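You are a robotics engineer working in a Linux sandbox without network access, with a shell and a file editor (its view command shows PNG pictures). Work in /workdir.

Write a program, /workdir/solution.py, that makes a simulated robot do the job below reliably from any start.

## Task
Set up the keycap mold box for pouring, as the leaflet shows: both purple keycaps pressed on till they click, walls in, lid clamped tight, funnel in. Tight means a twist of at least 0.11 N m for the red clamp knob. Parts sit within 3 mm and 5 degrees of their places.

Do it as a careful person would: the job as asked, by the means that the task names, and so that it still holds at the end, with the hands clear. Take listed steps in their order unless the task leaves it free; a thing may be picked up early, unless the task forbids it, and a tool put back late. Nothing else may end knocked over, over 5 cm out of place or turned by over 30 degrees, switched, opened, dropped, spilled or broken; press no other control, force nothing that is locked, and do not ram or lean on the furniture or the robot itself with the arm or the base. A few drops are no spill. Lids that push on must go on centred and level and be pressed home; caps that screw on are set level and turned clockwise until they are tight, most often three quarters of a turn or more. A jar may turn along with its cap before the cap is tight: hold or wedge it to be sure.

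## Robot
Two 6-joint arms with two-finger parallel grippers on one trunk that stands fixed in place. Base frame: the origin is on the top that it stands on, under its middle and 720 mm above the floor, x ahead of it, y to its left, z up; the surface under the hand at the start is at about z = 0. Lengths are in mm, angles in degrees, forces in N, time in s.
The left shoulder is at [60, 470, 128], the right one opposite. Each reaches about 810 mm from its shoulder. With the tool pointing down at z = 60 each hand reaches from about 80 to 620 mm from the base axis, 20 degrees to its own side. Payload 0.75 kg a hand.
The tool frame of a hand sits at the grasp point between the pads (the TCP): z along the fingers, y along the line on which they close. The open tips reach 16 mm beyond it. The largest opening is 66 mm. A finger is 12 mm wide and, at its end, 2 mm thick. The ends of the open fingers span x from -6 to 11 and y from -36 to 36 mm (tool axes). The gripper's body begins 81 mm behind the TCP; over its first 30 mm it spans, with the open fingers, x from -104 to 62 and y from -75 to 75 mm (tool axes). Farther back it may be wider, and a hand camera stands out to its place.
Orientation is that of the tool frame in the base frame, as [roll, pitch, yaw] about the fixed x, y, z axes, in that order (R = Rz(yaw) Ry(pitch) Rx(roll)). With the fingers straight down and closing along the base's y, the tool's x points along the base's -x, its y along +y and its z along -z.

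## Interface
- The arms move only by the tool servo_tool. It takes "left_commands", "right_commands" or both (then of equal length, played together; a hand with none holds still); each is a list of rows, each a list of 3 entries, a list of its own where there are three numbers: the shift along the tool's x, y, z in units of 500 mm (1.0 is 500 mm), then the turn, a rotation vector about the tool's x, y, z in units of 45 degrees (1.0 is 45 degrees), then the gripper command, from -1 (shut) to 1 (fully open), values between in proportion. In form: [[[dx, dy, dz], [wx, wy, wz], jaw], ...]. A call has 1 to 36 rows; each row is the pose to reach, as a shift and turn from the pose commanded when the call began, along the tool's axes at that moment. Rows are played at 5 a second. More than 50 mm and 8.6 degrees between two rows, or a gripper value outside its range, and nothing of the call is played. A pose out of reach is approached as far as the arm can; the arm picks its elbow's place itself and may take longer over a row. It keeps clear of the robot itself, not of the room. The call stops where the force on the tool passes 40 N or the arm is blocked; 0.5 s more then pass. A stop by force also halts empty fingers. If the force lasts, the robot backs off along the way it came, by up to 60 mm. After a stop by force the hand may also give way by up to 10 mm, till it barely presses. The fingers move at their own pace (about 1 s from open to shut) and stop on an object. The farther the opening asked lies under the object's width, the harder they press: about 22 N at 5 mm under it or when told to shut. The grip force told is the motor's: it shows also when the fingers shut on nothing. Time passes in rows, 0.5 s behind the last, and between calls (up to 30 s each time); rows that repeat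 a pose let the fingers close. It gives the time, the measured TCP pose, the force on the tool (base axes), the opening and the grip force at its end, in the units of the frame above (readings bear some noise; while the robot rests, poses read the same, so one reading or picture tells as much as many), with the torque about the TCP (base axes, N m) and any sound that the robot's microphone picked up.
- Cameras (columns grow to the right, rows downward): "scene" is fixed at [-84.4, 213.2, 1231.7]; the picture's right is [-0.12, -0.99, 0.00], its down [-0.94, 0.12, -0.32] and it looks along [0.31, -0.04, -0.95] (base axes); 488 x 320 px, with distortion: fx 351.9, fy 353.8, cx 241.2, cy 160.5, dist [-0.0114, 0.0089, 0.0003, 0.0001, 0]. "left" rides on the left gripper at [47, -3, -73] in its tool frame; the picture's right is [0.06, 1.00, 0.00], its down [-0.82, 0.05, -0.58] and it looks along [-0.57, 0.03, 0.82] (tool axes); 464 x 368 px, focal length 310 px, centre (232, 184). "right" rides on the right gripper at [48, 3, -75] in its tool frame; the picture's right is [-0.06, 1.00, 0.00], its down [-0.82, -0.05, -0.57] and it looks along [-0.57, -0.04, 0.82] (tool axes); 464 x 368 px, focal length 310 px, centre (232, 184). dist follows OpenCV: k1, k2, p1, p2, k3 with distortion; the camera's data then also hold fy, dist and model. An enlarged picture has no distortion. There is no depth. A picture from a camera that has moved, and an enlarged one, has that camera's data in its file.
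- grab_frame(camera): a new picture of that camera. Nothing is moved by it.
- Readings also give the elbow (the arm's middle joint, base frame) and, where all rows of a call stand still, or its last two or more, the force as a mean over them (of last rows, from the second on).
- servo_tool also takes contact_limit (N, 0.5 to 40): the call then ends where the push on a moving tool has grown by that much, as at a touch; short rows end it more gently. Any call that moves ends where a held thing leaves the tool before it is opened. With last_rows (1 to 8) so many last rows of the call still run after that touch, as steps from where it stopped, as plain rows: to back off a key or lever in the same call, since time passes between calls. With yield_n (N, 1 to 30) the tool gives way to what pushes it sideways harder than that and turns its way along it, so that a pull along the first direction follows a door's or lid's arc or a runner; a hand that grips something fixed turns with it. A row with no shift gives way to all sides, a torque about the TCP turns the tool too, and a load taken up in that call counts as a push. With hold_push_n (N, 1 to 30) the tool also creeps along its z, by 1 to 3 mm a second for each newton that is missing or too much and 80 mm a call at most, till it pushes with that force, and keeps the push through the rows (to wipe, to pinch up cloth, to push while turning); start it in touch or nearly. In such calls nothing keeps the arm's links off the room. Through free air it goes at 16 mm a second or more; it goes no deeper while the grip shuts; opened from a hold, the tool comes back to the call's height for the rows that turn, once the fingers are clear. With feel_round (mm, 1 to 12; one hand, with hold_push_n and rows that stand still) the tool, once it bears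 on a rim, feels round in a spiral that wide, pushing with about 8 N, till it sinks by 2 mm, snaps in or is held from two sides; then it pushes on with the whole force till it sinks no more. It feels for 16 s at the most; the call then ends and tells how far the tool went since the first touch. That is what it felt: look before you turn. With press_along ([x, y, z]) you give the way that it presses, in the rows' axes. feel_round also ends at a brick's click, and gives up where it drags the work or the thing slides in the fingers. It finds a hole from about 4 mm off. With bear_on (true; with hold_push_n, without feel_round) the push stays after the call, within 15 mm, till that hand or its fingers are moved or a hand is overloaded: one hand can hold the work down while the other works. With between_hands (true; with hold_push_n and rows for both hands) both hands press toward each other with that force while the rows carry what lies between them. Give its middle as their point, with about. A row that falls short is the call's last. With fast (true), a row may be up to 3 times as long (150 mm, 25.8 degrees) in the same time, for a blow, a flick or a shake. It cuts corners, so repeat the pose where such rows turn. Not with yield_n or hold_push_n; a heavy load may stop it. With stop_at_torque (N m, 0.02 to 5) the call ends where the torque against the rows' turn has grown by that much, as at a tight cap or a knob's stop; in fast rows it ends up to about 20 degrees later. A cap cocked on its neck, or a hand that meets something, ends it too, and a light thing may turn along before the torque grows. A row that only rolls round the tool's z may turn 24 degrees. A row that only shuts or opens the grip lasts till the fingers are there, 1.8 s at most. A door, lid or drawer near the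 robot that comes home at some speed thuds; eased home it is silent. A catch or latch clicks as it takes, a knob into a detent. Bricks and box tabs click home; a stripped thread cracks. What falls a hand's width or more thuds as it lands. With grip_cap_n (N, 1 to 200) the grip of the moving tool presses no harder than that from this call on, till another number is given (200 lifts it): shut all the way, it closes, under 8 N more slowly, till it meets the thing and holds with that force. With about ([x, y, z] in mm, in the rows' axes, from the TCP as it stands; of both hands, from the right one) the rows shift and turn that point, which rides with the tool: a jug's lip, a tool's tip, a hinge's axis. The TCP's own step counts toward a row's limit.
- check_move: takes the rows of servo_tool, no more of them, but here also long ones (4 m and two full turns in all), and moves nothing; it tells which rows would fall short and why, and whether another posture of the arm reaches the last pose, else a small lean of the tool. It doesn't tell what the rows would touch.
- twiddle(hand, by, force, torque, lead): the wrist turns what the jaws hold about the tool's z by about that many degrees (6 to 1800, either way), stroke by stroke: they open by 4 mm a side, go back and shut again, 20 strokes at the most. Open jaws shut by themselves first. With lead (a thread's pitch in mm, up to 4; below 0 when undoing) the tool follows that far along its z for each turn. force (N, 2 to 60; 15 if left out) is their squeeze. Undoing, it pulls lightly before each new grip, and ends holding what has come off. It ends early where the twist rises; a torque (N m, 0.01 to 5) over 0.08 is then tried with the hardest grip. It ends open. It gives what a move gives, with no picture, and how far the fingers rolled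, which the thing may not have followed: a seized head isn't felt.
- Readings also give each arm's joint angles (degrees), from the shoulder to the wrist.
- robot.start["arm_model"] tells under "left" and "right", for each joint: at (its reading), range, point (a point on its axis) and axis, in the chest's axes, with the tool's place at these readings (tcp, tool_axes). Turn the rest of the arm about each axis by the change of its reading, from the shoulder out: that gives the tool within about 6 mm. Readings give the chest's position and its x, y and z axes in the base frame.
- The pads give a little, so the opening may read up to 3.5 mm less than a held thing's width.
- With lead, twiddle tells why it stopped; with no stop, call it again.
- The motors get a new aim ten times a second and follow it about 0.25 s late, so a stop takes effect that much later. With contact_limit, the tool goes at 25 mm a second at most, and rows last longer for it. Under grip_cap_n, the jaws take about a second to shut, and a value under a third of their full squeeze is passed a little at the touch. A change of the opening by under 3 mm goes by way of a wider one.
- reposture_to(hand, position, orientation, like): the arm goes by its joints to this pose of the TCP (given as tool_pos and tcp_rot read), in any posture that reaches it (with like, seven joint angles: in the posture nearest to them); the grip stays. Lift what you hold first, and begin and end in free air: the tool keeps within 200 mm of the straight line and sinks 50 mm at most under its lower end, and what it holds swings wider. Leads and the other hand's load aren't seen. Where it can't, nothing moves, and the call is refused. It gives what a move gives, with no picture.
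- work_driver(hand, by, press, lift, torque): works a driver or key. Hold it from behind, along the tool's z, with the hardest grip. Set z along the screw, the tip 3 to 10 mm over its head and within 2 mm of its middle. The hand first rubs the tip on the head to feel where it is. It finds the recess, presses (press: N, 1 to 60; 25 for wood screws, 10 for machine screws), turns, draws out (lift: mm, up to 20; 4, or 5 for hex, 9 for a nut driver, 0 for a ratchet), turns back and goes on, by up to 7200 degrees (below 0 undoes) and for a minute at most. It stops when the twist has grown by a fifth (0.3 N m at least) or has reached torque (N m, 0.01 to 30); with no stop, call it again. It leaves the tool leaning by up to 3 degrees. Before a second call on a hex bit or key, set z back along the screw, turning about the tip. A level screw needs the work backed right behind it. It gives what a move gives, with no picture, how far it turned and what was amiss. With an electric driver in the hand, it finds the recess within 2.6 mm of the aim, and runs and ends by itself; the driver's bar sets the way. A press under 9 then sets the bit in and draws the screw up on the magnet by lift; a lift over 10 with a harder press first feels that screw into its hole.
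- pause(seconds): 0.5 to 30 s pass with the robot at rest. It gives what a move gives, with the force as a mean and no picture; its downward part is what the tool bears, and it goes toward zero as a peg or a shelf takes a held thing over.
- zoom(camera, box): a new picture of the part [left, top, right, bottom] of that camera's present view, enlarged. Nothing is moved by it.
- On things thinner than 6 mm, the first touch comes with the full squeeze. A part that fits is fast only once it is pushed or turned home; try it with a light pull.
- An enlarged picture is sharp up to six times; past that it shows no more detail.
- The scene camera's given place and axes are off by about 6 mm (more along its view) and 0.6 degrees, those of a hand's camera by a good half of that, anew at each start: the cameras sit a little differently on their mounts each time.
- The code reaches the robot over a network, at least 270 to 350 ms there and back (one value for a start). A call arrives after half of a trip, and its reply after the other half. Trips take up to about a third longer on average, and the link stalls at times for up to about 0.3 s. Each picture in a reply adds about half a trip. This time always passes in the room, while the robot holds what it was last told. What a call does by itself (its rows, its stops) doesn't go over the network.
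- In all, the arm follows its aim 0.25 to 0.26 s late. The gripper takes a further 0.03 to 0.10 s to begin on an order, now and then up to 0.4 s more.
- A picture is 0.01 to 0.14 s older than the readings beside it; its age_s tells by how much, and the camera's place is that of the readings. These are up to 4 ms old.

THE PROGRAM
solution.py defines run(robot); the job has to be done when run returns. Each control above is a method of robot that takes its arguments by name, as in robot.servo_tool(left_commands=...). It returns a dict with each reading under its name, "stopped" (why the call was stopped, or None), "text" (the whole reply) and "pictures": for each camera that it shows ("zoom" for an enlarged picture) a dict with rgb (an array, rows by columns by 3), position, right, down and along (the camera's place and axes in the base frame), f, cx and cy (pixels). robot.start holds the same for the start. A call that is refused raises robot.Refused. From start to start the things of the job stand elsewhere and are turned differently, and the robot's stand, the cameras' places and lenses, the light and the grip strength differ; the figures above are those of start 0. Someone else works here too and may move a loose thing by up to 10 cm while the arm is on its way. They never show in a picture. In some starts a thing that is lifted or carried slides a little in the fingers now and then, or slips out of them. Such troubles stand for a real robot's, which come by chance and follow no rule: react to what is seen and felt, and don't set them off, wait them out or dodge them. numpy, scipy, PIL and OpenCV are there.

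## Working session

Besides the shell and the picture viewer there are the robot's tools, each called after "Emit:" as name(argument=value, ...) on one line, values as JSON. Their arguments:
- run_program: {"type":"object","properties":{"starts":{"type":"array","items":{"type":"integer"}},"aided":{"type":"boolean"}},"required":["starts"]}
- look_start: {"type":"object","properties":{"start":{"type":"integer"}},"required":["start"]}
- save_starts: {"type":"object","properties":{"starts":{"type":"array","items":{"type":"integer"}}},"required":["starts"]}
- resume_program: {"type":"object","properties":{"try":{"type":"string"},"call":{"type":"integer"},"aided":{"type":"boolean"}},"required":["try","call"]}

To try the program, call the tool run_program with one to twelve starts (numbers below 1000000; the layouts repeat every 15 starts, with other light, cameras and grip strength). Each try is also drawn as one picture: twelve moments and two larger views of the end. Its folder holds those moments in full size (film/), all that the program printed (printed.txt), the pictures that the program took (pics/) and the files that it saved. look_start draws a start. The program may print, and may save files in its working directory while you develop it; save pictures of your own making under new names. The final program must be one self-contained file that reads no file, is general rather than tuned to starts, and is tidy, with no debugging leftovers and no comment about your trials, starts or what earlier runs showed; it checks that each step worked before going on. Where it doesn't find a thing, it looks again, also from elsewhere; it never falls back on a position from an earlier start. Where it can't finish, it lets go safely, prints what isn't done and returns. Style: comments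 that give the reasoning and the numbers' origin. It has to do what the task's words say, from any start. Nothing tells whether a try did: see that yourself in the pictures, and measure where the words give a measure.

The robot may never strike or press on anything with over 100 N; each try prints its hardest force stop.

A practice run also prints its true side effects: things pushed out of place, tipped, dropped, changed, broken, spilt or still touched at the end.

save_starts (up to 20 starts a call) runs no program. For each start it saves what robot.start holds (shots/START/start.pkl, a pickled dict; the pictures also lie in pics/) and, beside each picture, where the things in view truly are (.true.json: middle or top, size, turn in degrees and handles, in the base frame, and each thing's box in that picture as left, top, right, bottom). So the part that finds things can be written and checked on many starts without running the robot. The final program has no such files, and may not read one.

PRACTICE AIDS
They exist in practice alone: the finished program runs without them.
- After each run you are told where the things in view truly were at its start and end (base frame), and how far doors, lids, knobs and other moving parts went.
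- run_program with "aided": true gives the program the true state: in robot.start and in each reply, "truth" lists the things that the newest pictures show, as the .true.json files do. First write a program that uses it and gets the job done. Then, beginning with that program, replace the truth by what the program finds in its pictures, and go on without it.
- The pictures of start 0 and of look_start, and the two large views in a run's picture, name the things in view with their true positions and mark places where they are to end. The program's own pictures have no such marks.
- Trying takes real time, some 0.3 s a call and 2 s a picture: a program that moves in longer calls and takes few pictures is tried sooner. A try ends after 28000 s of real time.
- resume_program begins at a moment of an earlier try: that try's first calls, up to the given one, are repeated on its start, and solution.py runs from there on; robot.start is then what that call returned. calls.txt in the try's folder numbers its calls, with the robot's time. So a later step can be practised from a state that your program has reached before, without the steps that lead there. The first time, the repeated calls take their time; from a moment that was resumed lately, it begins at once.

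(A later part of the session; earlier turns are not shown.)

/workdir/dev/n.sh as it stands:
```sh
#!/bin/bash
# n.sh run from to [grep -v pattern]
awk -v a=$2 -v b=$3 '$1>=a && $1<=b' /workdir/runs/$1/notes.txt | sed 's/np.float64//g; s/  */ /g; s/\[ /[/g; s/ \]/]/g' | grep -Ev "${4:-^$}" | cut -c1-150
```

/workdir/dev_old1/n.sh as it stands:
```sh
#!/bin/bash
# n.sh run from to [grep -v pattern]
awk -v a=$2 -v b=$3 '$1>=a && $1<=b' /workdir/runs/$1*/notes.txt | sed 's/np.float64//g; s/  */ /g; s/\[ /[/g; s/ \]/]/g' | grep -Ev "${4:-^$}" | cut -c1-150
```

```bash
cd /workdir; for s in 100 115; do dev/n.sh 025_start$s 440 1100 "short|in hand|gripped|^[0-9]+ v[0-9]|in place" | grep -A60 -B3 "carrying" | cut -c1-150 | head -64; echo; done
```

```text
512 TRUE rel [66.03 0.3 66.] yaw -177.0 tilt 4 base [158.0, 0.0, 38.0] -2.0 4 est rel [69.54 -0.14 63.68]
517 located 0.89 1073 [-1.2 0.65 0.34 -0.1 0.03 -0.13] free 0.9 
517 knob 0 right -160 160 2.46 [(1849.6505588090804), 0]
517 carrying the mold [28.68 -0.34 0.] 3
525 TRUE rel [65.01 0.13 68.] yaw 181.0 tilt 6 base [157.0, 0.0, 41.0] -1.0 6 est rel [63.93 0.21 67.31]
526 TRUE rel [64.03 0.88 70.] yaw 179.0 tilt 7 base [184.0, -1.0, 42.0] 1.0 7 est rel [89.85 2.59 69.07]
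527 TRUE rel [66.01 -0.15 67.] yaw 178.0 tilt 4 base [186.0, -1.0, 39.0] 1.0 4 est rel [93.76 2.18 62.51]
532 located 0.92 1043 [5.21 -1.69 1.15 -0.68 0.63 2.32] free 0.91 
532 knob 1 right -160 40 7.68 [(1849.6505588090804), 0]
543 stroke 199.83 True 0.05 25.0 2.2
543 TRUE rel [-69. -1. 64.] yaw -86.0 tilt 2 base [186.0, -1.0, 39.0] 0.0 2 est rel [-71.19 1.17 67.6]
556 stroke 199.4 True 0.04 24.0 -0.3
556 TRUE rel [-69.03 0.41 64.] yaw 70.0 tilt 1 base [186.0, -2.0, 39.0] 2.0 1 est rel [-71.5 0.28 65.14]
562 stroke 199.43 True 0.02 24.8 0.6
562 TRUE rel [-69.01 0.2 63.] yaw -130.0 tilt 1 base [185.0, -1.0, 39.0] 1.0 1 est rel [-71.38 -0.13 66.47]
568 stroke 199.87 True 0.01 23.6 0.1
568 TRUE rel [-69.11 -0.38 62.] yaw 28.0 tilt 1 base [184.0, 0.0, 39.0] 3.0 1 est rel [-73.62 1.07 66.84]
580 stroke 199.65 True -0.01 24.8 0.0
580 TRUE rel [-68.01 0.19 62.] yaw -172.0 tilt 1 base [183.0, 1.0, 39.0] 1.0 1 est rel [-73.15 1.78 64.47]
585 located 0.94 1083 [-4.76 2.64 0.06 0.11 -0.08 0.27] free 0.95 
585 knob 1 right -160 45 5.74 [(1849.6505588090804), (998.1839965689619)]
595 stroke 204.64 True -0.03 24.7 -0.9
595 TRUE rel [-69.01 0.2 62.] yaw -16.0 tilt 2 base [183.0, 2.0, 38.0] 1.0 2 est rel [-68.97 -0.09 63.22]
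601 stroke 204.42 True 0.02 23.7 0.4
601 TRUE rel [-69.02 -0.8 62.] yaw 140.0 tilt 1 base [183.0, 2.0, 38.0] 1.0 1 est rel [-69.28 -0.08 63.03]
607 stroke 204.33 True 0.04 24.7 -0.6
607 TRUE rel [-68.02 -0.81 61.] yaw -66.0 tilt 1 base [182.0, 2.0, 38.0] 1.0 1 est rel [-69.64 -0.08 63.85]
619 stroke 204.63 True -0.01 24.9 -1.5
619 TRUE rel [-69.03 0.41 60.] yaw 88.0 tilt 1 base [182.0, 1.0, 39.0] 2.0 1 est rel [-69.92 -1.11 62.63]
630 stroke 33.31 True 0.05 23.6 0.6
630 TRUE rel [-69.02 -0.8 60.] yaw 57.0 tilt 1 base [182.0, 2.0, 38.0] 1.0 1 est rel [-70.21 -0.27 63.05]
635 located 0.88 1051 [-3.61 1.65 0.5 0.38 0.01 0.31] free 0.89 
635 knob 0 right -160 160 0.73 [(1849.6505588090804), (1849.5236226198253)]
646 stroke 319.39 True 0.04 24.3 1.5
646 TRUE rel [67.07 -0.51 63.] yaw -140.0 tilt 2 base [181.0, 2.0, 39.0] 3.0 2 est rel [68.29 0.79 61.35]
659 STOP stopped in row 11 (right hand): the torque grew by the amount asked; the commanded pose is now the measured one
659 stroke 94.4 False -0.03 24.0 0.1
659 TRUE rel [67.03 -0.34 63.] yaw 131.0 tilt 1 base [182.0, 2.0, 38.0] 2.0 1 est rel [68.51 1.18 59.89]
664 located 0.85 1081 [0.29 0.17 -0.33 0.07 -0.14 0.58] free 0.86 
664 knob 0 right -160 160 0.16 [(2263.4461341463502), (1849.5236226198253)]
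673 fine 0.1 -0.76 8.3
674 fine 0.13 -1.17 6.5
675 fine 0.11 -1.16 5.0
676 fine 0.14 -1.34 6.8
677 fine 0.13 -1.34 7.1
678 fine 0.18 -1.33 8.0
679 fine 0.13 -1.4 -0.1
680 fine 0.17 -1.15 9.2
681 fine 0.16 -1.53 -0.1
682 fine 0.18 -1.42 0.0
683 fine 0.2 -1.61 1.4
684 fine 0.18 -1.29 0.6
685 fine 0.16 -1.18 -0.4
686 fine 0.21 -1.47 0.1
687 fine 0.15 -1.51 0.5
688 fine 0.17 -1.1 7.6
688 TRUE rel [67.02 0.83 63.] yaw 106.0 tilt 1 base [182.0, 3.0, 38.0] 1.0 1 est rel [68.09 0.11 60.91]
694 located 0.85 1083 [-0.04 0.56 0.21 -0.32 0.25 -0.58] free 0.87 
694 knob 0 right -160 160 0.13 [(2294.3821290375145), (1849.5236226198253)]
704 STOP stopped in row 2 (right hand): the torque grew by the amount asked; the commanded pose is now the measured one
704 stroke 3.3 False -0.08 24.7 2.2
704 TRUE rel [68.03 -0.37 63.] yaw 102.0 tilt 1 base [182.0, 3.0, 38.0] 2.0 1 est rel [68.98 -0.9 60.78]
709 located 0.84 1083 [0.07 0.52 0.01 0.31 0. 0.07] free 0.88 
709 knob 0 right -160 160 0.28 [(2297.6828894492937), (1849.5236226198253)]

524 TRUE rel [66.27 -0.22 65.] yaw -147.0 tilt 3 base [156.0, 3.0, 38.0] -5.0 3 est rel [67.92 0.4 63.51]
529 located 0.92 1088 [-0.01 0.66 0.23 0.04 -0.06 1.41] free 0.92 
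529 knob 0 right -160 160 1.54 [(1849.1854053258776), 0]
529 carrying the mold [29.35 2.83 0.] 3
537 TRUE rel [65.12 -0.59 68.] yaw -148.0 tilt 5 base [155.0, 3.0, 40.0] -3.0 5 est rel [66.43 0.01 65.94]
538 TRUE rel [65. 0. 70.] yaw -150.0 tilt 6 base [180.0, 4.0, 41.0] 0.0 7 est rel [90.4 6.89 67.86]
539 TRUE rel [67. -1. 65.] yaw -151.0 tilt 3 base [183.0, 4.0, 39.0] 0.0 3 est rel [95.51 6.23 60.7]
544 located 0.89 1078 [1.23 -3.92 0.89 -0.82 0.86 4.23] free 0.92 
544 knob 1 right -160 45 7.91 [(1849.1854053258776), 0]
555 stroke 204.84 True 0.02 24.2 -0.1
555 TRUE rel [-68. 0. 65.] yaw -120.0 tilt 2 base [182.0, 4.0, 38.0] 0.0 1 est rel [-71.25 1.93 67.14]
568 stroke 204.62 True 0.05 23.7 -0.6
568 TRUE rel [-69.01 0.2 64.] yaw 32.0 tilt 1 base [182.0, 3.0, 39.0] 1.0 1 est rel [-71.47 -0.66 65.83]
580 stroke 204.42 True 0.02 23.7 -1.5
580 TRUE rel [-68.02 -0.81 63.] yaw -178.0 tilt 1 base [181.0, 4.0, 39.0] 1.0 1 est rel [-72.08 -0.45 65.35]
586 stroke 204.66 True 0.05 24.8 0.1
586 TRUE rel [-69. -1. 63.] yaw -25.0 tilt 2 base [181.0, 5.0, 38.0] 0.0 1 est rel [-72.05 0.56 66.07]
598 stroke 204.71 True 0.01 24.0 0.0
598 TRUE rel [-69.01 0.2 62.] yaw 129.0 tilt 2 base [181.0, 4.0, 39.0] 1.0 2 est rel [-72.89 0.94 65.32]
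603 located 0.9 1086 [-3.86 1.23 -0.01 0.24 -0.1 1.35] free 0.94 
603 knob 1 right -160 40 5.55 [(1849.1854053258776), (1023.256064362885)]
613 stroke 199.49 True 0.01 23.8 0.4
613 TRUE rel [-69.06 -0.59 62.] yaw -74.0 tilt 1 base [180.0, 5.0, 38.0] 2.0 1 est rel [-69.67 -0.05 63.04]
619 stroke 199.61 True 0.0 24.7 -0.5
619 TRUE rel [-69.01 0.2 61.] yaw 86.0 tilt 2 base [180.0, 5.0, 38.0] 1.0 1 est rel [-69.41 0.14 64.82]
631 stroke 199.21 True -0.0 23.8 -0.7
631 TRUE rel [-68.04 -1.81 60.] yaw -112.0 tilt 2 base [179.0, 5.0, 39.0] 1.0 2 est rel [-70.35 0.65 62.16]
637 stroke 199.41 True 0.03 24.8 -0.6
637 TRUE rel [-69.01 0.2 59.] yaw 46.0 tilt 2 base [179.0, 5.0, 39.0] 1.0 2 est rel [-70.51 0.9 62.68]
648 stroke 28.68 True 0.05 23.8 0.1
648 TRUE rel [-68.99 1.2 60.] yaw 17.0 tilt 2 base [179.0, 5.0, 38.0] 1.0 2 est rel [-70.47 -0.85 60.35]
653 located 0.92 1070 [-1.94 1.77 0.88 0.34 -0.28 -0.46] free 0.91 
653 knob 0 right -160 160 0.1 [(1849.1854053258776), (1849.664331894728)]
664 stroke 319.24 True 0.06 24.5 5.6
664 TRUE rel [68.01 -0.19 63.] yaw -110.0 tilt 1 base [179.0, 6.0, 38.0] 1.0 1 est rel [68.18 0.25 62.68]
677 STOP stopped in row 11 (right hand): the torque grew by the amount asked; the commanded pose is now the measured one
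677 stroke 100.3 False -0.05 24.8 2.1
677 TRUE rel [68. 0. 63.] yaw 151.0 tilt 1 base [180.0, 6.0, 38.0] 0.0 1 est rel [68.51 -0.66 61.18]
682 located 0.89 1091 [1.15 0.72 -0.23 -0.22 0.04 -0.48] free 0.9 
682 knob 0 right -160 160 -0.63 [(2268.727710255292), (1849.664331894728)]
691 fine 0.07 -1.17 2.3
692 fine 0.21 -1.26 1.5
693 fine 0.19 -1.55 2.4
694 fine 0.19 -1.45 2.9
695 fine 0.2 -1.63 2.4
696 fine 0.25 -1.41 3.2
697 fine 0.21 -1.7 2.3
697 TRUE rel [67.01 -0.17 63.] yaw 139.0 tilt 1 base [181.0, 7.0, 38.0] 1.0 1 est rel [67.95 0.34 59.69]
705 located 0.96 511 [0.15 0.78 -1.19 -0.19 -0.2 0.3] free 0.99 
708 located 0.87 1072 [1.66 -1.48 0.95 -0.33 0.23 0.64] free 0.88 
708 knob 1 right -160 40 3.47 [(2281.1409890989657), (1849.664331894728)]
719 stroke 199.33 True 0.07 23.7 0.0
719 TRUE rel [-69.06 -0.59 59.] yaw 178.0 tilt 2 base [180.0, 6.0, 39.0] 2.0 2 est rel [-71.51 0.42 60.88]
732 STOP stopped in row 3 (right hand): the torque grew by the amount asked; the commanded pose is now the measured one
732 stroke 16.84 False -0.08 24.9 -0.2
732 TRUE rel [-69.01 0.2 60.] yaw 161.0 tilt 2 base [180.0, 7.0, 38.0] 1.0 2 est rel [-70.31 0.94 60.71]
737 located 0.9 1085 [-1.61 0.41 -0.76 -0.11 0.07 -0.75] free 0.87 
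737 knob 1 right -160 40 3.47 [(2281.1409890989657), (2065.8315871244035)]
746 fine 0.15 -0.92 3.6
747 fine 0.11 -1.16 1.5
748 fine 0.15 -1.52 -0.1
749 fine 0.19 -1.34 1.6
750 fine 0.2 -1.54 1.5
751 fine 0.23 -1.42 -0.5
```

View /workdir/runs/025_start100/film.png

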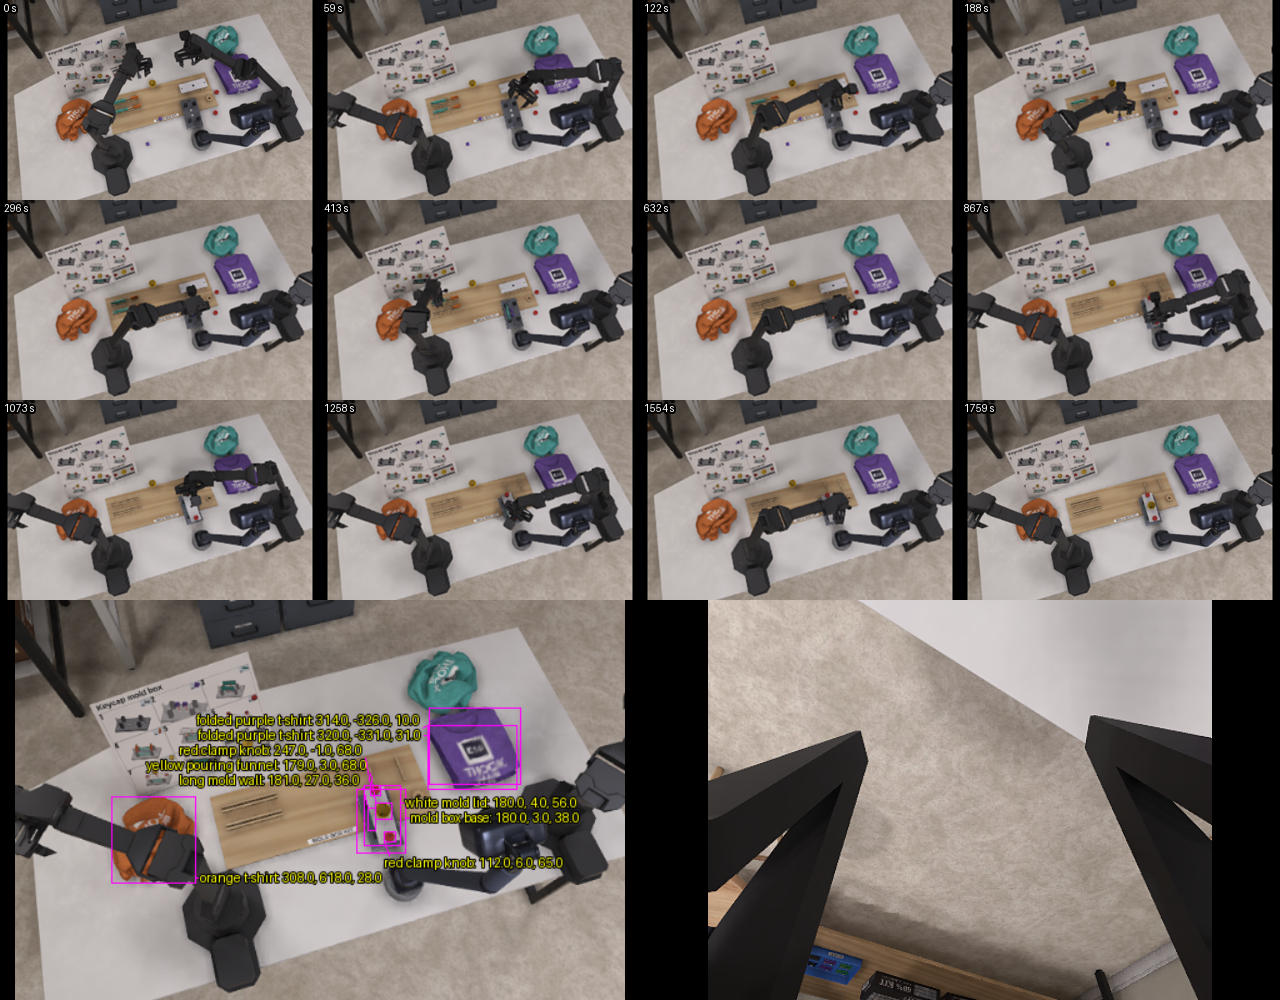

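```bash
cd /workdir; ls -la --time-style=full-iso solution.py runs/025_start100/{v000.jpg,log.pkl} runs/025_start115/{v000.jpg,log.pkl} | awk '{print $7, $9}'; dev/n.sh 024_start109 270 330 "short [0-9]" | cut -c1-170 | head -60; grep -l "thud" runs/02*/notes.txt | head -20; grep -h "HEARD" runs/02[1245]*/notes.txt | cut -d' ' -f2- | sort | uniq -c
```

```text
07:52:47.216434877 runs/025_start100/log.pkl
07:05:07.728336326 runs/025_start100/v000.jpg
07:51:33.168432325 runs/025_start115/log.pkl
07:05:10.384336418 runs/025_start115/v000.jpg
07:02:56.994246870 solution.py
271 v080 short wall [(0.5), (0.67)]
272 v081 short wall [(0.82), (0.62)]
272 free 0.91 232 [-0. -0.01 0.04 0.01 -0. 0.] tilt 0.37 z 4.9
272 level 7.0 0.83 [-0.15 -0.35 1.59 -0.19 -0.15 -0.14] z 6.46
272 free 0.53 232 [0.69 -0.96 -0.46 -0.74 -0.02 1.15] tilt 9.51 z 9.62
272 level 7.0 0.71 [-0.51 3.18 -2.95 2.81 8.75 1.69] z 7.12
272 earlier 0.71 0.06 new 0.83 0.14
276 free 0.91 192 [0.52 0.5 -1.53 0.5 -0.7 0.21] tilt 0.95 z 4.93
276 level 7.0 0.68 [0.14 0.01 0. 0.1 0.01 0.2] z 6.46
276 v082 close 0.68
276 v083 short wall [(0.74)]
276 free 0.9 192 [0.17 -0. 0.02 0. -0.29 -0.] tilt 1.11 z 4.92
276 level 7.0 0.68 [-0.32 -0.49 1.56 -0.39 0.62 -0.01] z 6.46
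276 free 0.91 192 [0.38 0.48 -1.53 0.4 -0.72 0.01] tilt 0.96 z 4.93
276 level 7.0 0.68 [0. -0. 0. -0. 0. 0.] z 6.46
276 earlier 0.68 0.24 new 0.68 0.24
276 pick short wall left 1.5 score 0.68 lean 0.24 tilt 0.24 height -0.63 [0.14 -0.06 0.01 0.1 0.01 0.2]
276 TRUE [335.0, 277.0, 24.0] -90.0 0 est-true [-3.1 1.06 -0.54]
282 at [-0.27 0.33 -0.61 0.23 0.22 0.08]
283 grip 3.9 32.8 [0.04 -0.16 -0.52 0.12 0.13 0.09]
286 in hand 0.89 190 [-0.7 -0.15 1.21 0.01 -0.24 -0.12] opening 3.9
286 slid? 0.93 190 [-0.78 -0.14 1.43 0.01 -0.2 -0.12]
286 v084 held 0.89
286 TRUE rel [45.36 154.1 80.] yaw -96.0 tilt 0 base [307.0, 118.0, 40.0] 6.0 0 est rel [44.04 154.32 79.44]
287 HEARD thud
287 STOP stopped in row 21 (left hand): the held thing left the tool; the commanded pose is now the measured one
287 TROUBLE the left arm was stopped on its way (stopped in row 21 (left hand): the held thing left the tool; the commanded pose is now the measured o
291 located 0.84 1147 [-0.64 -0.76 0.29 -0.06 0.13 0.32] free 0.84 
291 v085 located 0.84
291 in place 0.0 172 [0. 0.01 2.85 -0.01 -0. -0.03]
291 v086 after
293 located 0.78 1308 [0.07 -0.81 -0.92 0.32 0.11 -0.33] free 0.78 
293 v087 located 0.78
293 in place 0.43 115 [0.09 -0. -0.74 0. 0.22 0.09]
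293 v088 after
306 v089 where lost
308 v090 short wall [(0.67)]
309 v091 short wall [(0.79)]
309 free 0.89 192 [0. 0.03 0.02 0.06 -0. -0.02] tilt 1.64 z 5.0
309 level 7.0 0.9 [0.33 -0.95 1.52 -1.55 -0.21 0.2] z 6.5
311 v092 short wall [(0.68), (0.55)]
312 v093 short wall [(0.63), (0.57)]
312 free 0.82 192 [-0.74 -0.01 0.04 -0.04 1.24 -0.13] tilt 0.97 z 4.59
312 level 7.0 0.66 [-0.63 1.11 2.18 0.94 0.91 0.01] z 6.72
312 free 0.81 232 [-1.07 -0.87 -1.98 -0.85 1.52 0.4] tilt 1.96 z 4.52
312 level 7.0 0.65 [-0.21 0.26 0.23 0.09 -0.23 0.18] z 6.72
312 earlier 0.65 0.06 new 0.66 0.06
316 free 0.78 226 [-1.12 -1.19 -2.16 -0.97 1.53 0.39] tilt 1.79 z 4.56
316 level 7.0 0.68 [-0.39 0.21 -0.09 0.02 0. 0.06] z 6.63
316 v094 close 0.68
316 v095 short wall [(0.58), (0.8)]
317 v096 short wall [(0.64), (0.65)]
317 free 0.79 232 [-0.01 -0. 0.01 -0.01 0.02 -0.02] tilt 1.93 z 4.62
317 level 7.0 0.7 [0.76 1.39 2.01 1.09 -1.61 -0.25] z 6.63
317 free 0.81 232 [-0.74 -1.37 -1.99 -1.11 1.6 0.37] tilt 1.9 z 4.64
317 level 7.0 0.7 [0.01 0.02 -0.01 -0. 0. 0.07] z 6.62
317 earlier 0.7 0.09 new 0.7 0.09
317 pick short wall left 1.3 score 0.7 lean 0.09 tilt 0.09 height -0.4 [-0.38 0.22 -0.1 0.02 0. 0.12]
317 TRUE [280.0, 277.0, 24.0] -90.0 0 est-true [-3.2 1.58 -0.37]
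323 at [0.64 0.85 0.15 -0.02 0.08 0.22]
runs/024_start109/notes.txt
      2 HEARD pop
     56 HEARD snap
      1 HEARD thud
```

Emit:
run_program(starts=[1002,1003,1004,1005,1006,1007,1008,1009,1010,1011,1012,1014], aided=true)

```text
start 1002: the program ran to its end; ended at 1854 s after 899 calls; force stops 0; side effects: none; picture: runs/026_start1002/film.png
truly, at the start (base frame, mm): mold box base middle [194.0, 27.0, 39.0], turned -15.0 degrees; long mold wall middle [343.0, 273.0, 24.0], turned -92.0 degrees; short mold wall middle [339.0, 181.0, 24.0], turned -92.0 degrees; long mold wall middle [288.0, 275.0, 24.0], turned -92.0 degrees; short mold wall middle [284.0, 183.0, 24.0], turned -92.0 degrees; white mold lid middle [305.0, -159.0, 18.0], turned -92.0 degrees; yellow pouring funnel middle [127.0, -108.0, 14.0], turned 28.0 degrees; purple master keycap middle [355.0, 127.0, 15.0], turned 65.0 degrees; red clamp knob middle [379.0, 49.0, 14.0], turned 11.0 degrees; purple master keycap middle [310.0, -30.0, 15.0], turned 45.0 degrees; red clamp knob middle [214.0, -78.0, 14.0], turned -101.0 degrees; mold box kit board middle [273.0, 45.0, 11.0], turned -92.0 degrees; leaflet middle [541.0, 407.0, 133.0], turned -88.0 degrees; orange t-shirt middle [308.0, 518.0, 28.0]; folded purple t-shirt middle [320.0, -431.0, 31.0], turned -89.0 degrees; folded purple t-shirt middle [314.0, -426.0, 10.0], turned -91.0 degrees
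truly, at the end (base frame, mm): mold box base middle [188.0, 30.0, 39.0], turned -19.0 degrees; long mold wall middle [196.0, 53.0, 37.0], turned -19.0 degrees; white mold lid middle [187.0, 30.0, 57.0], turned -19.0 degrees; yellow pouring funnel middle [188.0, 31.0, 69.0], turned -6.0 degrees; red clamp knob middle [252.0, 8.0, 68.0], turned 60.0 degrees; red clamp knob middle [124.0, 53.0, 65.0], turned -71.0 degrees; orange t-shirt middle [308.0, 518.0, 28.0]; folded purple t-shirt middle [320.0, -431.0, 31.0], turned -89.0 degrees; folded purple t-shirt middle [314.0, -426.0, 10.0], turned -91.0 degrees
The mold box is ready for pouring.

start 1003: the program ran to its end; ended at 967 s after 391 calls; force stops 0; side effects: none; picture: runs/026_start1003/film.png
truly, at the start (base frame, mm): mold box base middle [148.0, 136.0, 37.0], turned -85.0 degrees; long mold wall middle [335.0, 370.0, 24.0], turned -90.0 degrees; short mold wall middle [335.0, 278.0, 24.0], turned -90.0 degrees; long mold wall middle [280.0, 370.0, 24.0], turned -90.0 degrees; short mold wall middle [280.0, 278.0, 24.0], turned -90.0 degrees; white mold lid middle [315.0, -63.0, 18.0], turned -90.0 degrees; yellow pouring funnel middle [130.0, -7.0, 21.0], turned 4.0 degrees; purple master keycap middle [366.0, 479.0, 8.0], turned 112.0 degrees; red clamp knob middle [367.0, 200.0, 14.0], turned 127.0 degrees; purple master keycap middle [189.0, 426.0, 15.0], turned 163.0 degrees; red clamp knob middle [226.0, -95.0, 14.0], turned -149.0 degrees; folded purple t-shirt middle [321.0, -331.0, 31.0], turned -89.0 degrees; folded purple t-shirt middle [314.0, -326.0, 10.0], turned -91.0 degrees; teal t-shirt middle [556.0, -339.0, 28.0]; mold box kit board middle [275.0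, 140.0, 11.0], turned -90.0 degrees; leaflet middle [526.0, 558.0, 133.0], turned -88.0 degrees
truly, at the end (base frame, mm): mold box base middle [148.0, 135.0, 37.0], turned -85.0 degrees; long mold wall middle [171.0, 137.0, 37.0], turned -85.0 degrees; short mold wall middle [244.0, 107.0, 10.0], turned 23.0 degrees; long mold wall middle [124.0, 133.0, 33.0], turned -85.0 degrees; white mold lid middle [315.0, -63.0, 18.0], turned -90.0 degrees; yellow pouring funnel middle [130.0, -7.0, 21.0], turned 4.0 degrees; purple master keycap middle [150.0, 120.0, 30.0], turned -85.0 degrees; red clamp knob middle [367.0, 200.0, 14.0], turned 127.0 degrees; purple master keycap middle [147.0, 150.0, 30.0], turned 95.0 degrees; red clamp knob middle [226.0, -95.0, 14.0], turned -149.0 degrees; orange t-shirt middle [308.0, 619.0, 28.0]; leaflet middle [526.0, 558.0, 133.0], turned -88.0 degrees; folded purple t-shirt middle [321.0, -331.0, 31.0], turned -89.0 degrees; folded purple t-shirt middle [314.0, -326.0, 10.0], turned -91.0 degrees
! the left arm was stopped on its way (stopped in row 15 (left hand): the held thing left th; ! no grasp takes the short wall to its place; ! no grasp takes the short wall to its place; ! no grasp takes the short wall to its place; ! no grasp takes the short wall to its place; ! no grasp takes the short wall to its place; ! no grasp takes the short wall to its place; ! no grasp takes the short wall to its place; Stopped, as no grasp takes the short wall to its place. Not done: short wall in place, lid in place, knob in place, knob in place, knobs tight, funnel in place

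start 1004: the program ran to its end; ended at 1572 s after 778 calls; force stops 0; side effects: none; picture: runs/026_start1004/film.png
truly, at the start (base frame, mm): mold box base middle [230.0, 199.0, 40.0], turned -90.0 degrees; long mold wall middle [289.0, 429.0, 24.0], turned -90.0 degrees; short mold wall middle [290.0, 337.0, 24.0], turned -90.0 degrees; long mold wall middle [234.0, 429.0, 24.0], turned -90.0 degrees; short mold wall middle [235.0, 337.0, 24.0], turned -90.0 degrees; white mold lid middle [271.0, -4.0, 18.0], turned -90.0 degrees; yellow pouring funnel middle [131.0, 210.0, 28.0], turned 74.0 degrees; purple master keycap middle [417.0, 223.0, 8.0], turned 178.0 degrees; red clamp knob middle [67.0, 104.0, 7.0], turned -48.0 degrees; purple master keycap middle [201.0, 504.0, 12.0], turned 19.0 degrees; red clamp knob middle [340.0, -25.0, 14.0], turned -13.0 degrees; teal t-shirt middle [506.0, -289.0, 28.0]; folded purple t-shirt middle [271.0, -281.0, 31.0], turned -89.0 degrees; folded purple t-shirt middle [264.0, -276.0, 10.0], turned -91.0 degrees; leaflet middle [477.0, 592.0, 133.0], turned -88.0 degrees; orange t-shirt middle [258.0, 669.0, 28.0]
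truly, at the end (base frame, mm): mold box base middle [229.0, 195.0, 40.0], turned -90.0 degrees; long mold wall middle [204.0, 194.0, 38.0], turned -90.0 degrees; white mold lid middle [228.0, 194.0, 58.0], turned -90.0 degrees; yellow pouring funnel middle [228.0, 194.0, 70.0], turned 148.0 degrees; red clamp knob middle [229.0, 263.0, 67.0], turned 102.0 degrees; purple master keycap middle [229.0, 180.0, 33.0], turned -90.0 degrees; red clamp knob middle [229.0, 127.0, 68.0], turned 24.0 degrees; orange t-shirt middle [258.0, 669.0, 28.0]; leaflet middle [477.0, 592.0, 133.0], turned -88.0 degrees; folded purple t-shirt middle [271.0, -281.0, 31.0], turned -89.0 degrees
! the keycap isn't where it was; ! something is in the left hand's way; The mold box is ready for pouring.

start 1005: the program ran to its end; ended at 1564 s after 767 calls; force stops 0; side effects: none; picture: runs/026_start1005/film.png
truly, at the start (base frame, mm): mold box base middle [189.0, 39.0, 40.0], turned 103.0 degrees; long mold wall middle [328.0, 364.0, 24.0], turned -90.0 degrees; short mold wall middle [328.0, 272.0, 24.0], turned -90.0 degrees; long mold wall middle [273.0, 364.0, 24.0], turned -90.0 degrees; short mold wall middle [273.0, 272.0, 24.0], turned -90.0 degrees; white mold lid middle [309.0, -69.0, 18.0], turned -90.0 degrees; yellow pouring funnel middle [233.0, -150.0, 28.0], turned -22.0 degrees; purple master keycap middle [399.0, 240.0, 8.0], turned -17.0 degrees; red clamp knob middle [357.0, 109.0, 14.0], turned -110.0 degrees; purple master keycap middle [348.0, 203.0, 15.0], turned -97.0 degrees; red clamp knob middle [150.0, 225.0, 11.0], turned 136.0 degrees; folded purple t-shirt middle [321.0, -331.0, 31.0], turned -89.0 degrees; folded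 purple t-shirt middle [314.0, -326.0, 10.0], turned -91.0 degrees; teal t-shirt middle [556.0, -339.0, 28.0]; mold box kit board middle [268.0, 134.0, 11.0], turned -90.0 degrees; leaflet middle [534.0, 548.0, 133.0], turned -85.0 degrees
truly, at the end (base frame, mm): mold box base middle [191.0, 43.0, 40.0], turned 102.0 degrees; long mold wall middle [168.0, 38.0, 38.0], turned -78.0 degrees; white mold lid middle [192.0, 43.0, 58.0], turned -78.0 degrees; yellow pouring funnel middle [192.0, 44.0, 70.0], turned 1.0 degrees; purple master keycap middle [194.0, 28.0, 33.0], turned -78.0 degrees; red clamp knob middle [176.0, 109.0, 68.0], turned -73.0 degrees; red clamp knob middle [205.0, -24.0, 68.0], turned 105.0 degrees; orange t-shirt middle [308.0, 619.0, 28.0]; leaflet middle [534.0, 548.0, 133.0], turned -85.0 degrees; folded purple t-shirt middle [321.0, -331.0, 31.0], turned -89.0 degrees; folded purple t-shirt middle [314.0, -326.0, 10.0], turned -91.0 degrees
The mold box is ready for pouring.

start 1006: the program ran to its end; ended at 1898 s after 922 calls; force stops 0; side effects: none; picture: runs/026_start1006/film.png
truly, at the start (base frame, mm): mold box base middle [243.0, 150.0, 40.0], turned 82.0 degrees; long mold wall middle [332.0, 374.0, 24.0], turned -90.0 degrees; short mold wall middle [332.0, 282.0, 24.0], turned -90.0 degrees; long mold wall middle [277.0, 374.0, 24.0], turned -90.0 degrees; short mold wall middle [277.0, 282.0, 24.0], turned -90.0 degrees; white mold lid middle [312.0, -58.0, 18.0], turned -90.0 degrees; yellow pouring funnel middle [359.0, 99.0, 28.0], turned -73.0 degrees; purple master keycap middle [360.0, 344.0, 15.0], turned 130.0 degrees; red clamp knob middle [176.0, 26.0, 14.0], turned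 -153.0 degrees; purple master keycap middle [433.0, 190.0, 8.0], turned -163.0 degrees; red clamp knob middle [340.0, 217.0, 14.0], turned -128.0 degrees; folded purple t-shirt middle [321.0, -331.0, 31.0], turned -89.0 degrees; folded purple t-shirt middle [314.0, -326.0, 10.0], turned -91.0 degrees; teal t-shirt middle [556.0, -339.0, 28.0]; leaflet middle [523.0, 465.0, 133.0], turned -89.0 degrees; orange t-shirt middle [308.0, 619.0, 28.0]
truly, at the end (base frame, mm): mold box base middle [247.0, 145.0, 40.0], turned 81.0 degrees; long mold wall middle [223.0, 148.0, 38.0], turned -99.0 degrees; white mold lid middle [248.0, 144.0, 58.0], turned -99.0 degrees; yellow pouring funnel middle [247.0, 144.0, 70.0], turned -88.0 degrees; red clamp knob middle [236.0, 78.0, 68.0], turned -140.0 degrees; red clamp knob middle [258.0, 212.0, 68.0], turned -62.0 degrees; orange t-shirt middle [308.0, 619.0, 28.0]; folded purple t-shirt middle [321.0, -331.0, 31.0], turned -89.0 degrees; leaflet middle [523.0, 465.0, 133.0], turned -89.0 degrees; folded purple t-shirt middle [314.0, -326.0, 10.0], turned -91.0 degrees
! the left arm was stopped on its way (stopped in row 5 (left hand): the held thing left the; ! the left arm was stopped on its way (stopped in row 5 (left hand): the held thing left the; The mold box is ready for pouring.

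start 1007: the program ran to its end; ended at 1513 s after 743 calls; force stops 0; side effects: none; picture: runs/026_start1007/film.png
truly, at the start (base frame, mm): mold box base middle [275.0, 140.0, 40.0], turned -90.0 degrees; long mold wall middle [335.0, 370.0, 24.0], turned -90.0 degrees; short mold wall middle [335.0, 278.0, 24.0], turned -90.0 degrees; long mold wall middle [280.0, 370.0, 24.0], turned -90.0 degrees; short mold wall middle [280.0, 278.0, 24.0], turned -90.0 degrees; white mold lid middle [315.0, -63.0, 18.0], turned -90.0 degrees; yellow pouring funnel middle [116.0, 79.0, 14.0], turned -75.0 degrees; purple master keycap middle [120.0, 260.0, 8.0], turned -90.0 degrees; red clamp knob middle [233.0, 256.0, 14.0], turned -43.0 degrees; purple master keycap middle [467.0, 204.0, 8.0], turned -54.0 degrees; red clamp knob middle [400.0, 177.0, 7.0], turned -163.0 degrees; folded purple t-shirt middle [321.0, -331.0, 31.0], turned -89.0 degrees; folded purple t-shirt middle [314.0, -326.0, 10.0], turned -91.0 degrees; teal t-shirt middle [556.0, -339.0, 28.0]; mold box kit board middle [275.0, 140.0, 11.0], turned -90.0 degrees; leaflet middle [525.0, 540.0, 133.0], turned -90.0 degrees
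truly, at the end (base frame, mm): mold box base middle [282.0, 140.0, 40.0], turned -90.0 degrees; long mold wall middle [306.0, 140.0, 38.0], turned -90.0 degrees; long mold wall middle [258.0, 140.0, 38.0], turned -90.0 degrees; white mold lid middle [283.0, 140.0, 58.0], turned -90.0 degrees; yellow pouring funnel middle [283.0, 139.0, 70.0], turned -64.0 degrees; red clamp knob middle [282.0, 208.0, 68.0], turned 20.0 degrees; red clamp knob middle [282.0, 72.0, 68.0], turned 64.0 degrees; orange t-shirt middle [308.0, 619.0, 28.0]; leaflet middle [525.0, 540.0, 133.0], turned -90.0 degrees; folded purple t-shirt middle [321.0, -331.0, 31.0], turned -89.0 degrees; folded purple t-shirt middle [314.0, -326.0, 10.0], turned -91.0 degrees
The mold box is ready for pouring.

start 1008: the program ran to its end; ended at 1630 s after 806 calls; force stops 0; side effects: none; picture: runs/026_start1008/film.png
truly, at the start (base frame, mm): mold box base middle [201.0, -51.0, 38.0], turned 0.0 degrees; long mold wall middle [360.0, 233.0, 24.0], turned -90.0 degrees; short mold wall middle [360.0, 141.0, 24.0], turned -90.0 degrees; long mold wall middle [305.0, 233.0, 24.0], turned -90.0 degrees; short mold wall middle [305.0, 141.0, 24.0], turned -90.0 degrees; white mold lid middle [338.0, -200.0, 18.0], turned -90.0 degrees; yellow pouring funnel middle [148.0, -154.0, 14.0], turned -151.0 degrees; purple master keycap middle [267.0, 339.0, 8.0], turned -65.0 degrees; red clamp knob middle [397.0, -255.0, 14.0], turned 112.0 degrees; purple master keycap middle [159.0, 247.0, 8.0], turned -22.0 degrees; red clamp knob middle [96.0, 25.0, 7.0], turned -104.0 degrees; mold box kit board middle [299.0, 3.0, 11.0], turned -90.0 degrees; folded purple t-shirt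 middle [321.0, -431.0, 31.0], turned -89.0 degrees; folded purple t-shirt middle [314.0, -426.0, 10.0], turned -91.0 degrees; teal t-shirt middle [556.0, -439.0, 28.0]; leaflet middle [527.0, 409.0, 133.0], turned -91.0 degrees
truly, at the end (base frame, mm): mold box base middle [203.0, -52.0, 38.0], turned -9.0 degrees; long mold wall middle [206.0, -28.0, 36.0], turned -9.0 degrees; short mold wall middle [246.0, -59.0, 37.0], turned -99.0 degrees; long mold wall middle [199.0, -75.0, 36.0], turned 171.0 degrees; short mold wall middle [159.0, -45.0, 35.0], turned -99.0 degrees; white mold lid middle [203.0, -51.0, 56.0], turned 171.0 degrees; yellow pouring funnel middle [202.0, -50.0, 68.0], turned -104.0 degrees; purple master keycap middle [218.0, -54.0, 32.0], turned -99.0 degrees; red clamp knob middle [269.0, -62.0, 68.0], turned 24.0 degrees; purple master keycap middle [188.0, -49.0, 31.0], turned 81.0 degrees; red clamp knob middle [135.0, -41.0, 64.0], turned -35.0 degrees; orange t-shirt middle [308.0, 519.0, 28.0]; folded purple t-shirt middle [321.0, -431.0, 31.0], turned -89.0 degrees; folded purple t-shirt middle [314.0, -426.0, 10.0], turned -91.0 degrees
The mold box is ready for pouring.

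start 1009: the program ran to its end; ended at 1565 s after 774 calls; force stops 0; side effects: none; picture: runs/026_start1009/film.png
truly, at the start (base frame, mm): mold box base middle [307.0, 119.0, 40.0], turned 6.0 degrees; long mold wall middle [335.0, 370.0, 24.0], turned -90.0 degrees; short mold wall middle [335.0, 278.0, 24.0], turned -90.0 degrees; long mold wall middle [280.0, 370.0, 24.0], turned -90.0 degrees; short mold wall middle [280.0, 278.0, 24.0], turned -90.0 degrees; white mold lid middle [315.0, -63.0, 18.0], turned -90.0 degrees; yellow pouring funnel middle [151.0, 148.0, 21.0], turned -165.0 degrees; purple master keycap middle [92.0, 279.0, 8.0], turned -53.0 degrees; red clamp knob middle [167.0, -133.0, 14.0], turned 115.0 degrees; purple master keycap middle [363.0, 225.0, 15.0], turned 83.0 degrees; red clamp knob middle [460.0, 179.0, 7.0], turned -177.0 degrees; mold box kit board middle [275.0, 140.0, 11.0], turned -90.0 degrees; leaflet middle [549.0, 447.0, 133.0], turned -88.0 degrees; orange t-shirt middle [308.0, 618.0, 28.0]; folded purple t-shirt middle [320.0, -331.0, 31.0], turned -89.0 degrees; folded purple t-shirt middle [314.0, -326.0, 10.0], turned -91.0 degrees
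truly, at the end (base frame, mm): mold box base middle [314.0, 126.0, 40.0], turned -2.0 degrees; white mold lid middle [314.0, 125.0, 58.0], turned -2.0 degrees; yellow pouring funnel middle [315.0, 124.0, 70.0], turned -104.0 degrees; red clamp knob middle [246.0, 128.0, 68.0], turned 18.0 degrees; purple master keycap middle [329.0, 125.0, 33.0], turned 88.0 degrees; red clamp knob middle [382.0, 123.0, 68.0], turned -45.0 degrees; orange t-shirt middle [308.0, 618.0, 28.0]; folded purple t-shirt middle [320.0, -331.0, 31.0], turned -89.0 degrees; folded purple t-shirt middle [314.0, -326.0, 10.0], turned -91.0 degrees
The mold box is ready for pouring.

start 1010: the program ran to its end; ended at 1734 s after 669 calls; force stops 0; side effects: none; picture: runs/026_start1010/film.png
truly, at the start (base frame, mm): mold box base middle [142.0, 171.0, 37.0], turned -98.0 degrees; long mold wall middle [335.0, 370.0, 24.0], turned -90.0 degrees; short mold wall middle [335.0, 278.0, 24.0], turned -90.0 degrees; long mold wall middle [280.0, 370.0, 24.0], turned -90.0 degrees; short mold wall middle [280.0, 278.0, 24.0], turned -90.0 degrees; white mold lid middle [315.0, -63.0, 18.0], turned -90.0 degrees; yellow pouring funnel middle [263.0, 152.0, 28.0], turned -152.0 degrees; purple master keycap middle [178.0, 450.0, 11.0], turned 83.0 degrees; red clamp knob middle [248.0, 262.0, 14.0], turned -68.0 degrees; red clamp knob middle [396.0, 162.0, 9.0], turned 47.0 degrees; mold box kit board middle [275.0, 140.0, 11.0], turned -90.0 degrees; folded purple t-shirt middle [320.0, -331.0, 31.0], turned -89.0 degrees; folded purple t-shirt middle [314.0, -326.0, 10.0], turned -91.0 degrees; leaflet middle [540.0, 496.0, 133.0], turned -87.0 degrees;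 orange t-shirt middle [308.0, 618.0, 28.0]
truly, at the end (base frame, mm): mold box base middle [142.0, 170.0, 37.0], turned -98.0 degrees; white mold lid middle [141.0, 169.0, 55.0], turned -97.0 degrees; yellow pouring funnel middle [263.0, 151.0, 28.0], turned -152.0 degrees; red clamp knob middle [148.0, 238.0, 71.0], turned 74.0 degrees; red clamp knob middle [276.0, 19.0, 14.0], turned -7.0 degrees; orange t-shirt middle [308.0, 618.0, 28.0]; leaflet middle [540.0, 496.0, 133.0], turned -87.0 degrees; folded purple t-shirt middle [320.0, -331.0, 31.0], turned -89.0 degrees; folded purple t-shirt middle [314.0, -326.0, 10.0], turned -91.0 degrees
! the knob doesn't get into its place; ! the mold is not to be seen; ! the mold is not to be seen; ! the mold is not to be seen; ! the mold is not to be seen; ! the mold is not to be seen; ! the mold is not to be seen; ! the mold is not to be seen; Stopped, as the mold is not to be seen. Not done: knob in place, knobs tight, funnel in place

start 1011: the program ran to its end; ended at 1425 s after 684 calls; force stops 0; side effects: none; picture: runs/026_start1011/film.png
truly, at the start (base frame, mm): mold box base middle [107.0, 215.0, 38.0], turned 80.0 degrees; long mold wall middle [288.0, 437.0, 24.0], turned -90.0 degrees; short mold wall middle [289.0, 345.0, 24.0], turned -90.0 degrees; long mold wall middle [233.0, 437.0, 24.0], turned -90.0 degrees; short mold wall middle [234.0, 345.0, 24.0], turned -90.0 degrees; white mold lid middle [269.0, 4.0, 18.0], turned -90.0 degrees; yellow pouring funnel middle [139.0, -122.0, 21.0], turned 113.0 degrees; purple master keycap middle [403.0, 145.0, 8.0], turned 174.0 degrees; red clamp knob middle [309.0, 168.0, 14.0], turned 52.0 degrees; purple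 master keycap middle [320.0, 467.0, 15.0], turned 103.0 degrees; red clamp knob middle [79.0, 40.0, 7.0], turned 134.0 degrees; teal t-shirt middle [506.0, -289.0, 28.0]; folded purple t-shirt middle [271.0, -281.0, 31.0], turned -89.0 degrees; folded purple t-shirt middle [264.0, -276.0, 10.0], turned -91.0 degrees; leaflet middle [475.0, 590.0, 133.0], turned -90.0 degrees; mold box kit board middle [229.0, 207.0, 11.0], turned -90.0 degrees
truly, at the end (base frame, mm): mold box base middle [103.0, 209.0, 38.0], turned 77.0 degrees; white mold lid middle [100.0, 209.0, 55.0], turned -103.0 degrees; yellow pouring funnel middle [99.0, 209.0, 67.0], turned 177.0 degrees; red clamp knob middle [84.0, 144.0, 65.0], turned 159.0 degrees; red clamp knob middle [116.0, 276.0, 66.0], turned 147.0 degrees; orange t-shirt middle [258.0, 669.0, 28.0]; leaflet middle [475.0, 590.0, 133.0], turned -90.0 degrees; folded purple t-shirt middle [271.0, -281.0, 31.0], turned -89.0 degrees
The mold box is ready for pouring.

start 1012: the program ran to its end; ended at 1496 s after 753 calls; force stops 0; side effects: none; picture: runs/026_start1012/film.png
truly, at the start (base frame, mm): mold box base middle [224.0, 78.0, 39.0], turned 14.0 degrees; long mold wall middle [329.0, 345.0, 24.0], turned -87.0 degrees; short mold wall middle [333.0, 253.0, 24.0], turned -87.0 degrees; long mold wall middle [274.0, 343.0, 24.0], turned -87.0 degrees; short mold wall middle [278.0, 251.0, 24.0], turned -87.0 degrees; white mold lid middle [328.0, -88.0, 18.0], turned -87.0 degrees; yellow pouring funnel middle [209.0, -113.0, 21.0], turned -179.0 degrees; purple master keycap middle [275.0, 412.0, 15.0], turned 20.0 degrees; red clamp knob middle [235.0, 216.0, 14.0], turned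 -177.0 degrees; purple master keycap middle [301.0, 457.0, 8.0], turned -30.0 degrees; red clamp knob middle [363.0, 54.0, 14.0], turned -26.0 degrees; mold box kit board middle [279.0, 113.0, 11.0], turned -87.0 degrees; leaflet middle [553.0, 437.0, 133.0], turned -84.0 degrees; folded purple t-shirt middle [320.0, -331.0, 31.0], turned -89.0 degrees; folded purple t-shirt middle [314.0, -326.0, 10.0], turned -91.0 degrees; orange t-shirt middle [308.0, 618.0, 28.0]
truly, at the end (base frame, mm): mold box base middle [219.0, 83.0, 39.0], turned 16.0 degrees; long mold wall middle [225.0, 60.0, 37.0], turned -164.0 degrees; white mold lid middle [217.0, 83.0, 57.0], turned 15.0 degrees; yellow pouring funnel middle [217.0, 83.0, 69.0], turned -137.0 degrees; red clamp knob middle [284.0, 101.0, 68.0], turned -99.0 degrees; purple master keycap middle [204.0, 79.0, 31.0], turned 106.0 degrees; red clamp knob middle [153.0, 65.0, 66.0], turned 24.0 degrees; orange t-shirt middle [308.0, 618.0, 28.0]; folded purple t-shirt middle [320.0, -331.0, 31.0], turned -89.0 degrees; folded purple t-shirt middle [314.0, -326.0, 10.0], turned -91.0 degrees
The mold box is ready for pouring.

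start 1014: the program ran to its end; ended at 1650 s after 823 calls; force stops 0; side effects: none; picture: runs/026_start1014/film.png
truly, at the start (base frame, mm): mold box base middle [284.0, 123.0, 40.0], turned -91.0 degrees; long mold wall middle [349.0, 352.0, 24.0], turned -91.0 degrees; short mold wall middle [347.0, 260.0, 24.0], turned -91.0 degrees; long mold wall middle [294.0, 353.0, 24.0], turned -91.0 degrees; short mold wall middle [292.0, 261.0, 24.0], turned -91.0 degrees; white mold lid middle [320.0, -80.0, 18.0], turned -91.0 degrees; yellow pouring funnel middle [200.0, 57.0, 28.0], turned 6.0 degrees; purple master keycap middle [358.0, 58.0, 15.0], turned -162.0 degrees; red clamp knob middle [117.0, 24.0, 7.0], turned -51.0 degrees; purple master keycap middle [396.0, 413.0, 15.0], turned 155.0 degrees; red clamp knob middle [263.0, -65.0, 14.0], turned 24.0 degrees; mold box kit board middle [284.0, 123.0, 11.0], turned -91.0 degrees; folded purple t-shirt middle [321.0, -331.0, 31.0], turned -89.0 degrees; folded purple t-shirt middle [314.0, -326.0, 10.0], turned -91.0 degrees; leaflet middle [537.0, 526.0, 133.0], turned -87.0 degrees; teal t-shirt middle [556.0, -339.0, 28.0]
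truly, at the end (base frame, mm): mold box base middle [286.0, 123.0, 40.0], turned -91.0 degrees; long mold wall middle [263.0, 124.0, 38.0], turned 89.0 degrees; white mold lid middle [287.0, 123.0, 58.0], turned 89.0 degrees; yellow pouring funnel middle [287.0, 123.0, 70.0], turned 81.0 degrees; red clamp knob middle [285.0, 55.0, 68.0], turned 156.0 degrees; purple master keycap middle [286.0, 108.0, 33.0], turned -1.0 degrees; red clamp knob middle [288.0, 191.0, 68.0], turned 25.0 degrees; orange t-shirt middle [308.0, 619.0, 28.0]; leaflet middle [537.0, 526.0, 133.0], turned -87.0 degrees; folded purple t-shirt middle [321.0, -331.0, 31.0], turned -89.0 degrees; folded purple t-shirt middle [314.0, -326.0, 10.0], turned -91.0 degrees
The mold box is ready for pouring.
```

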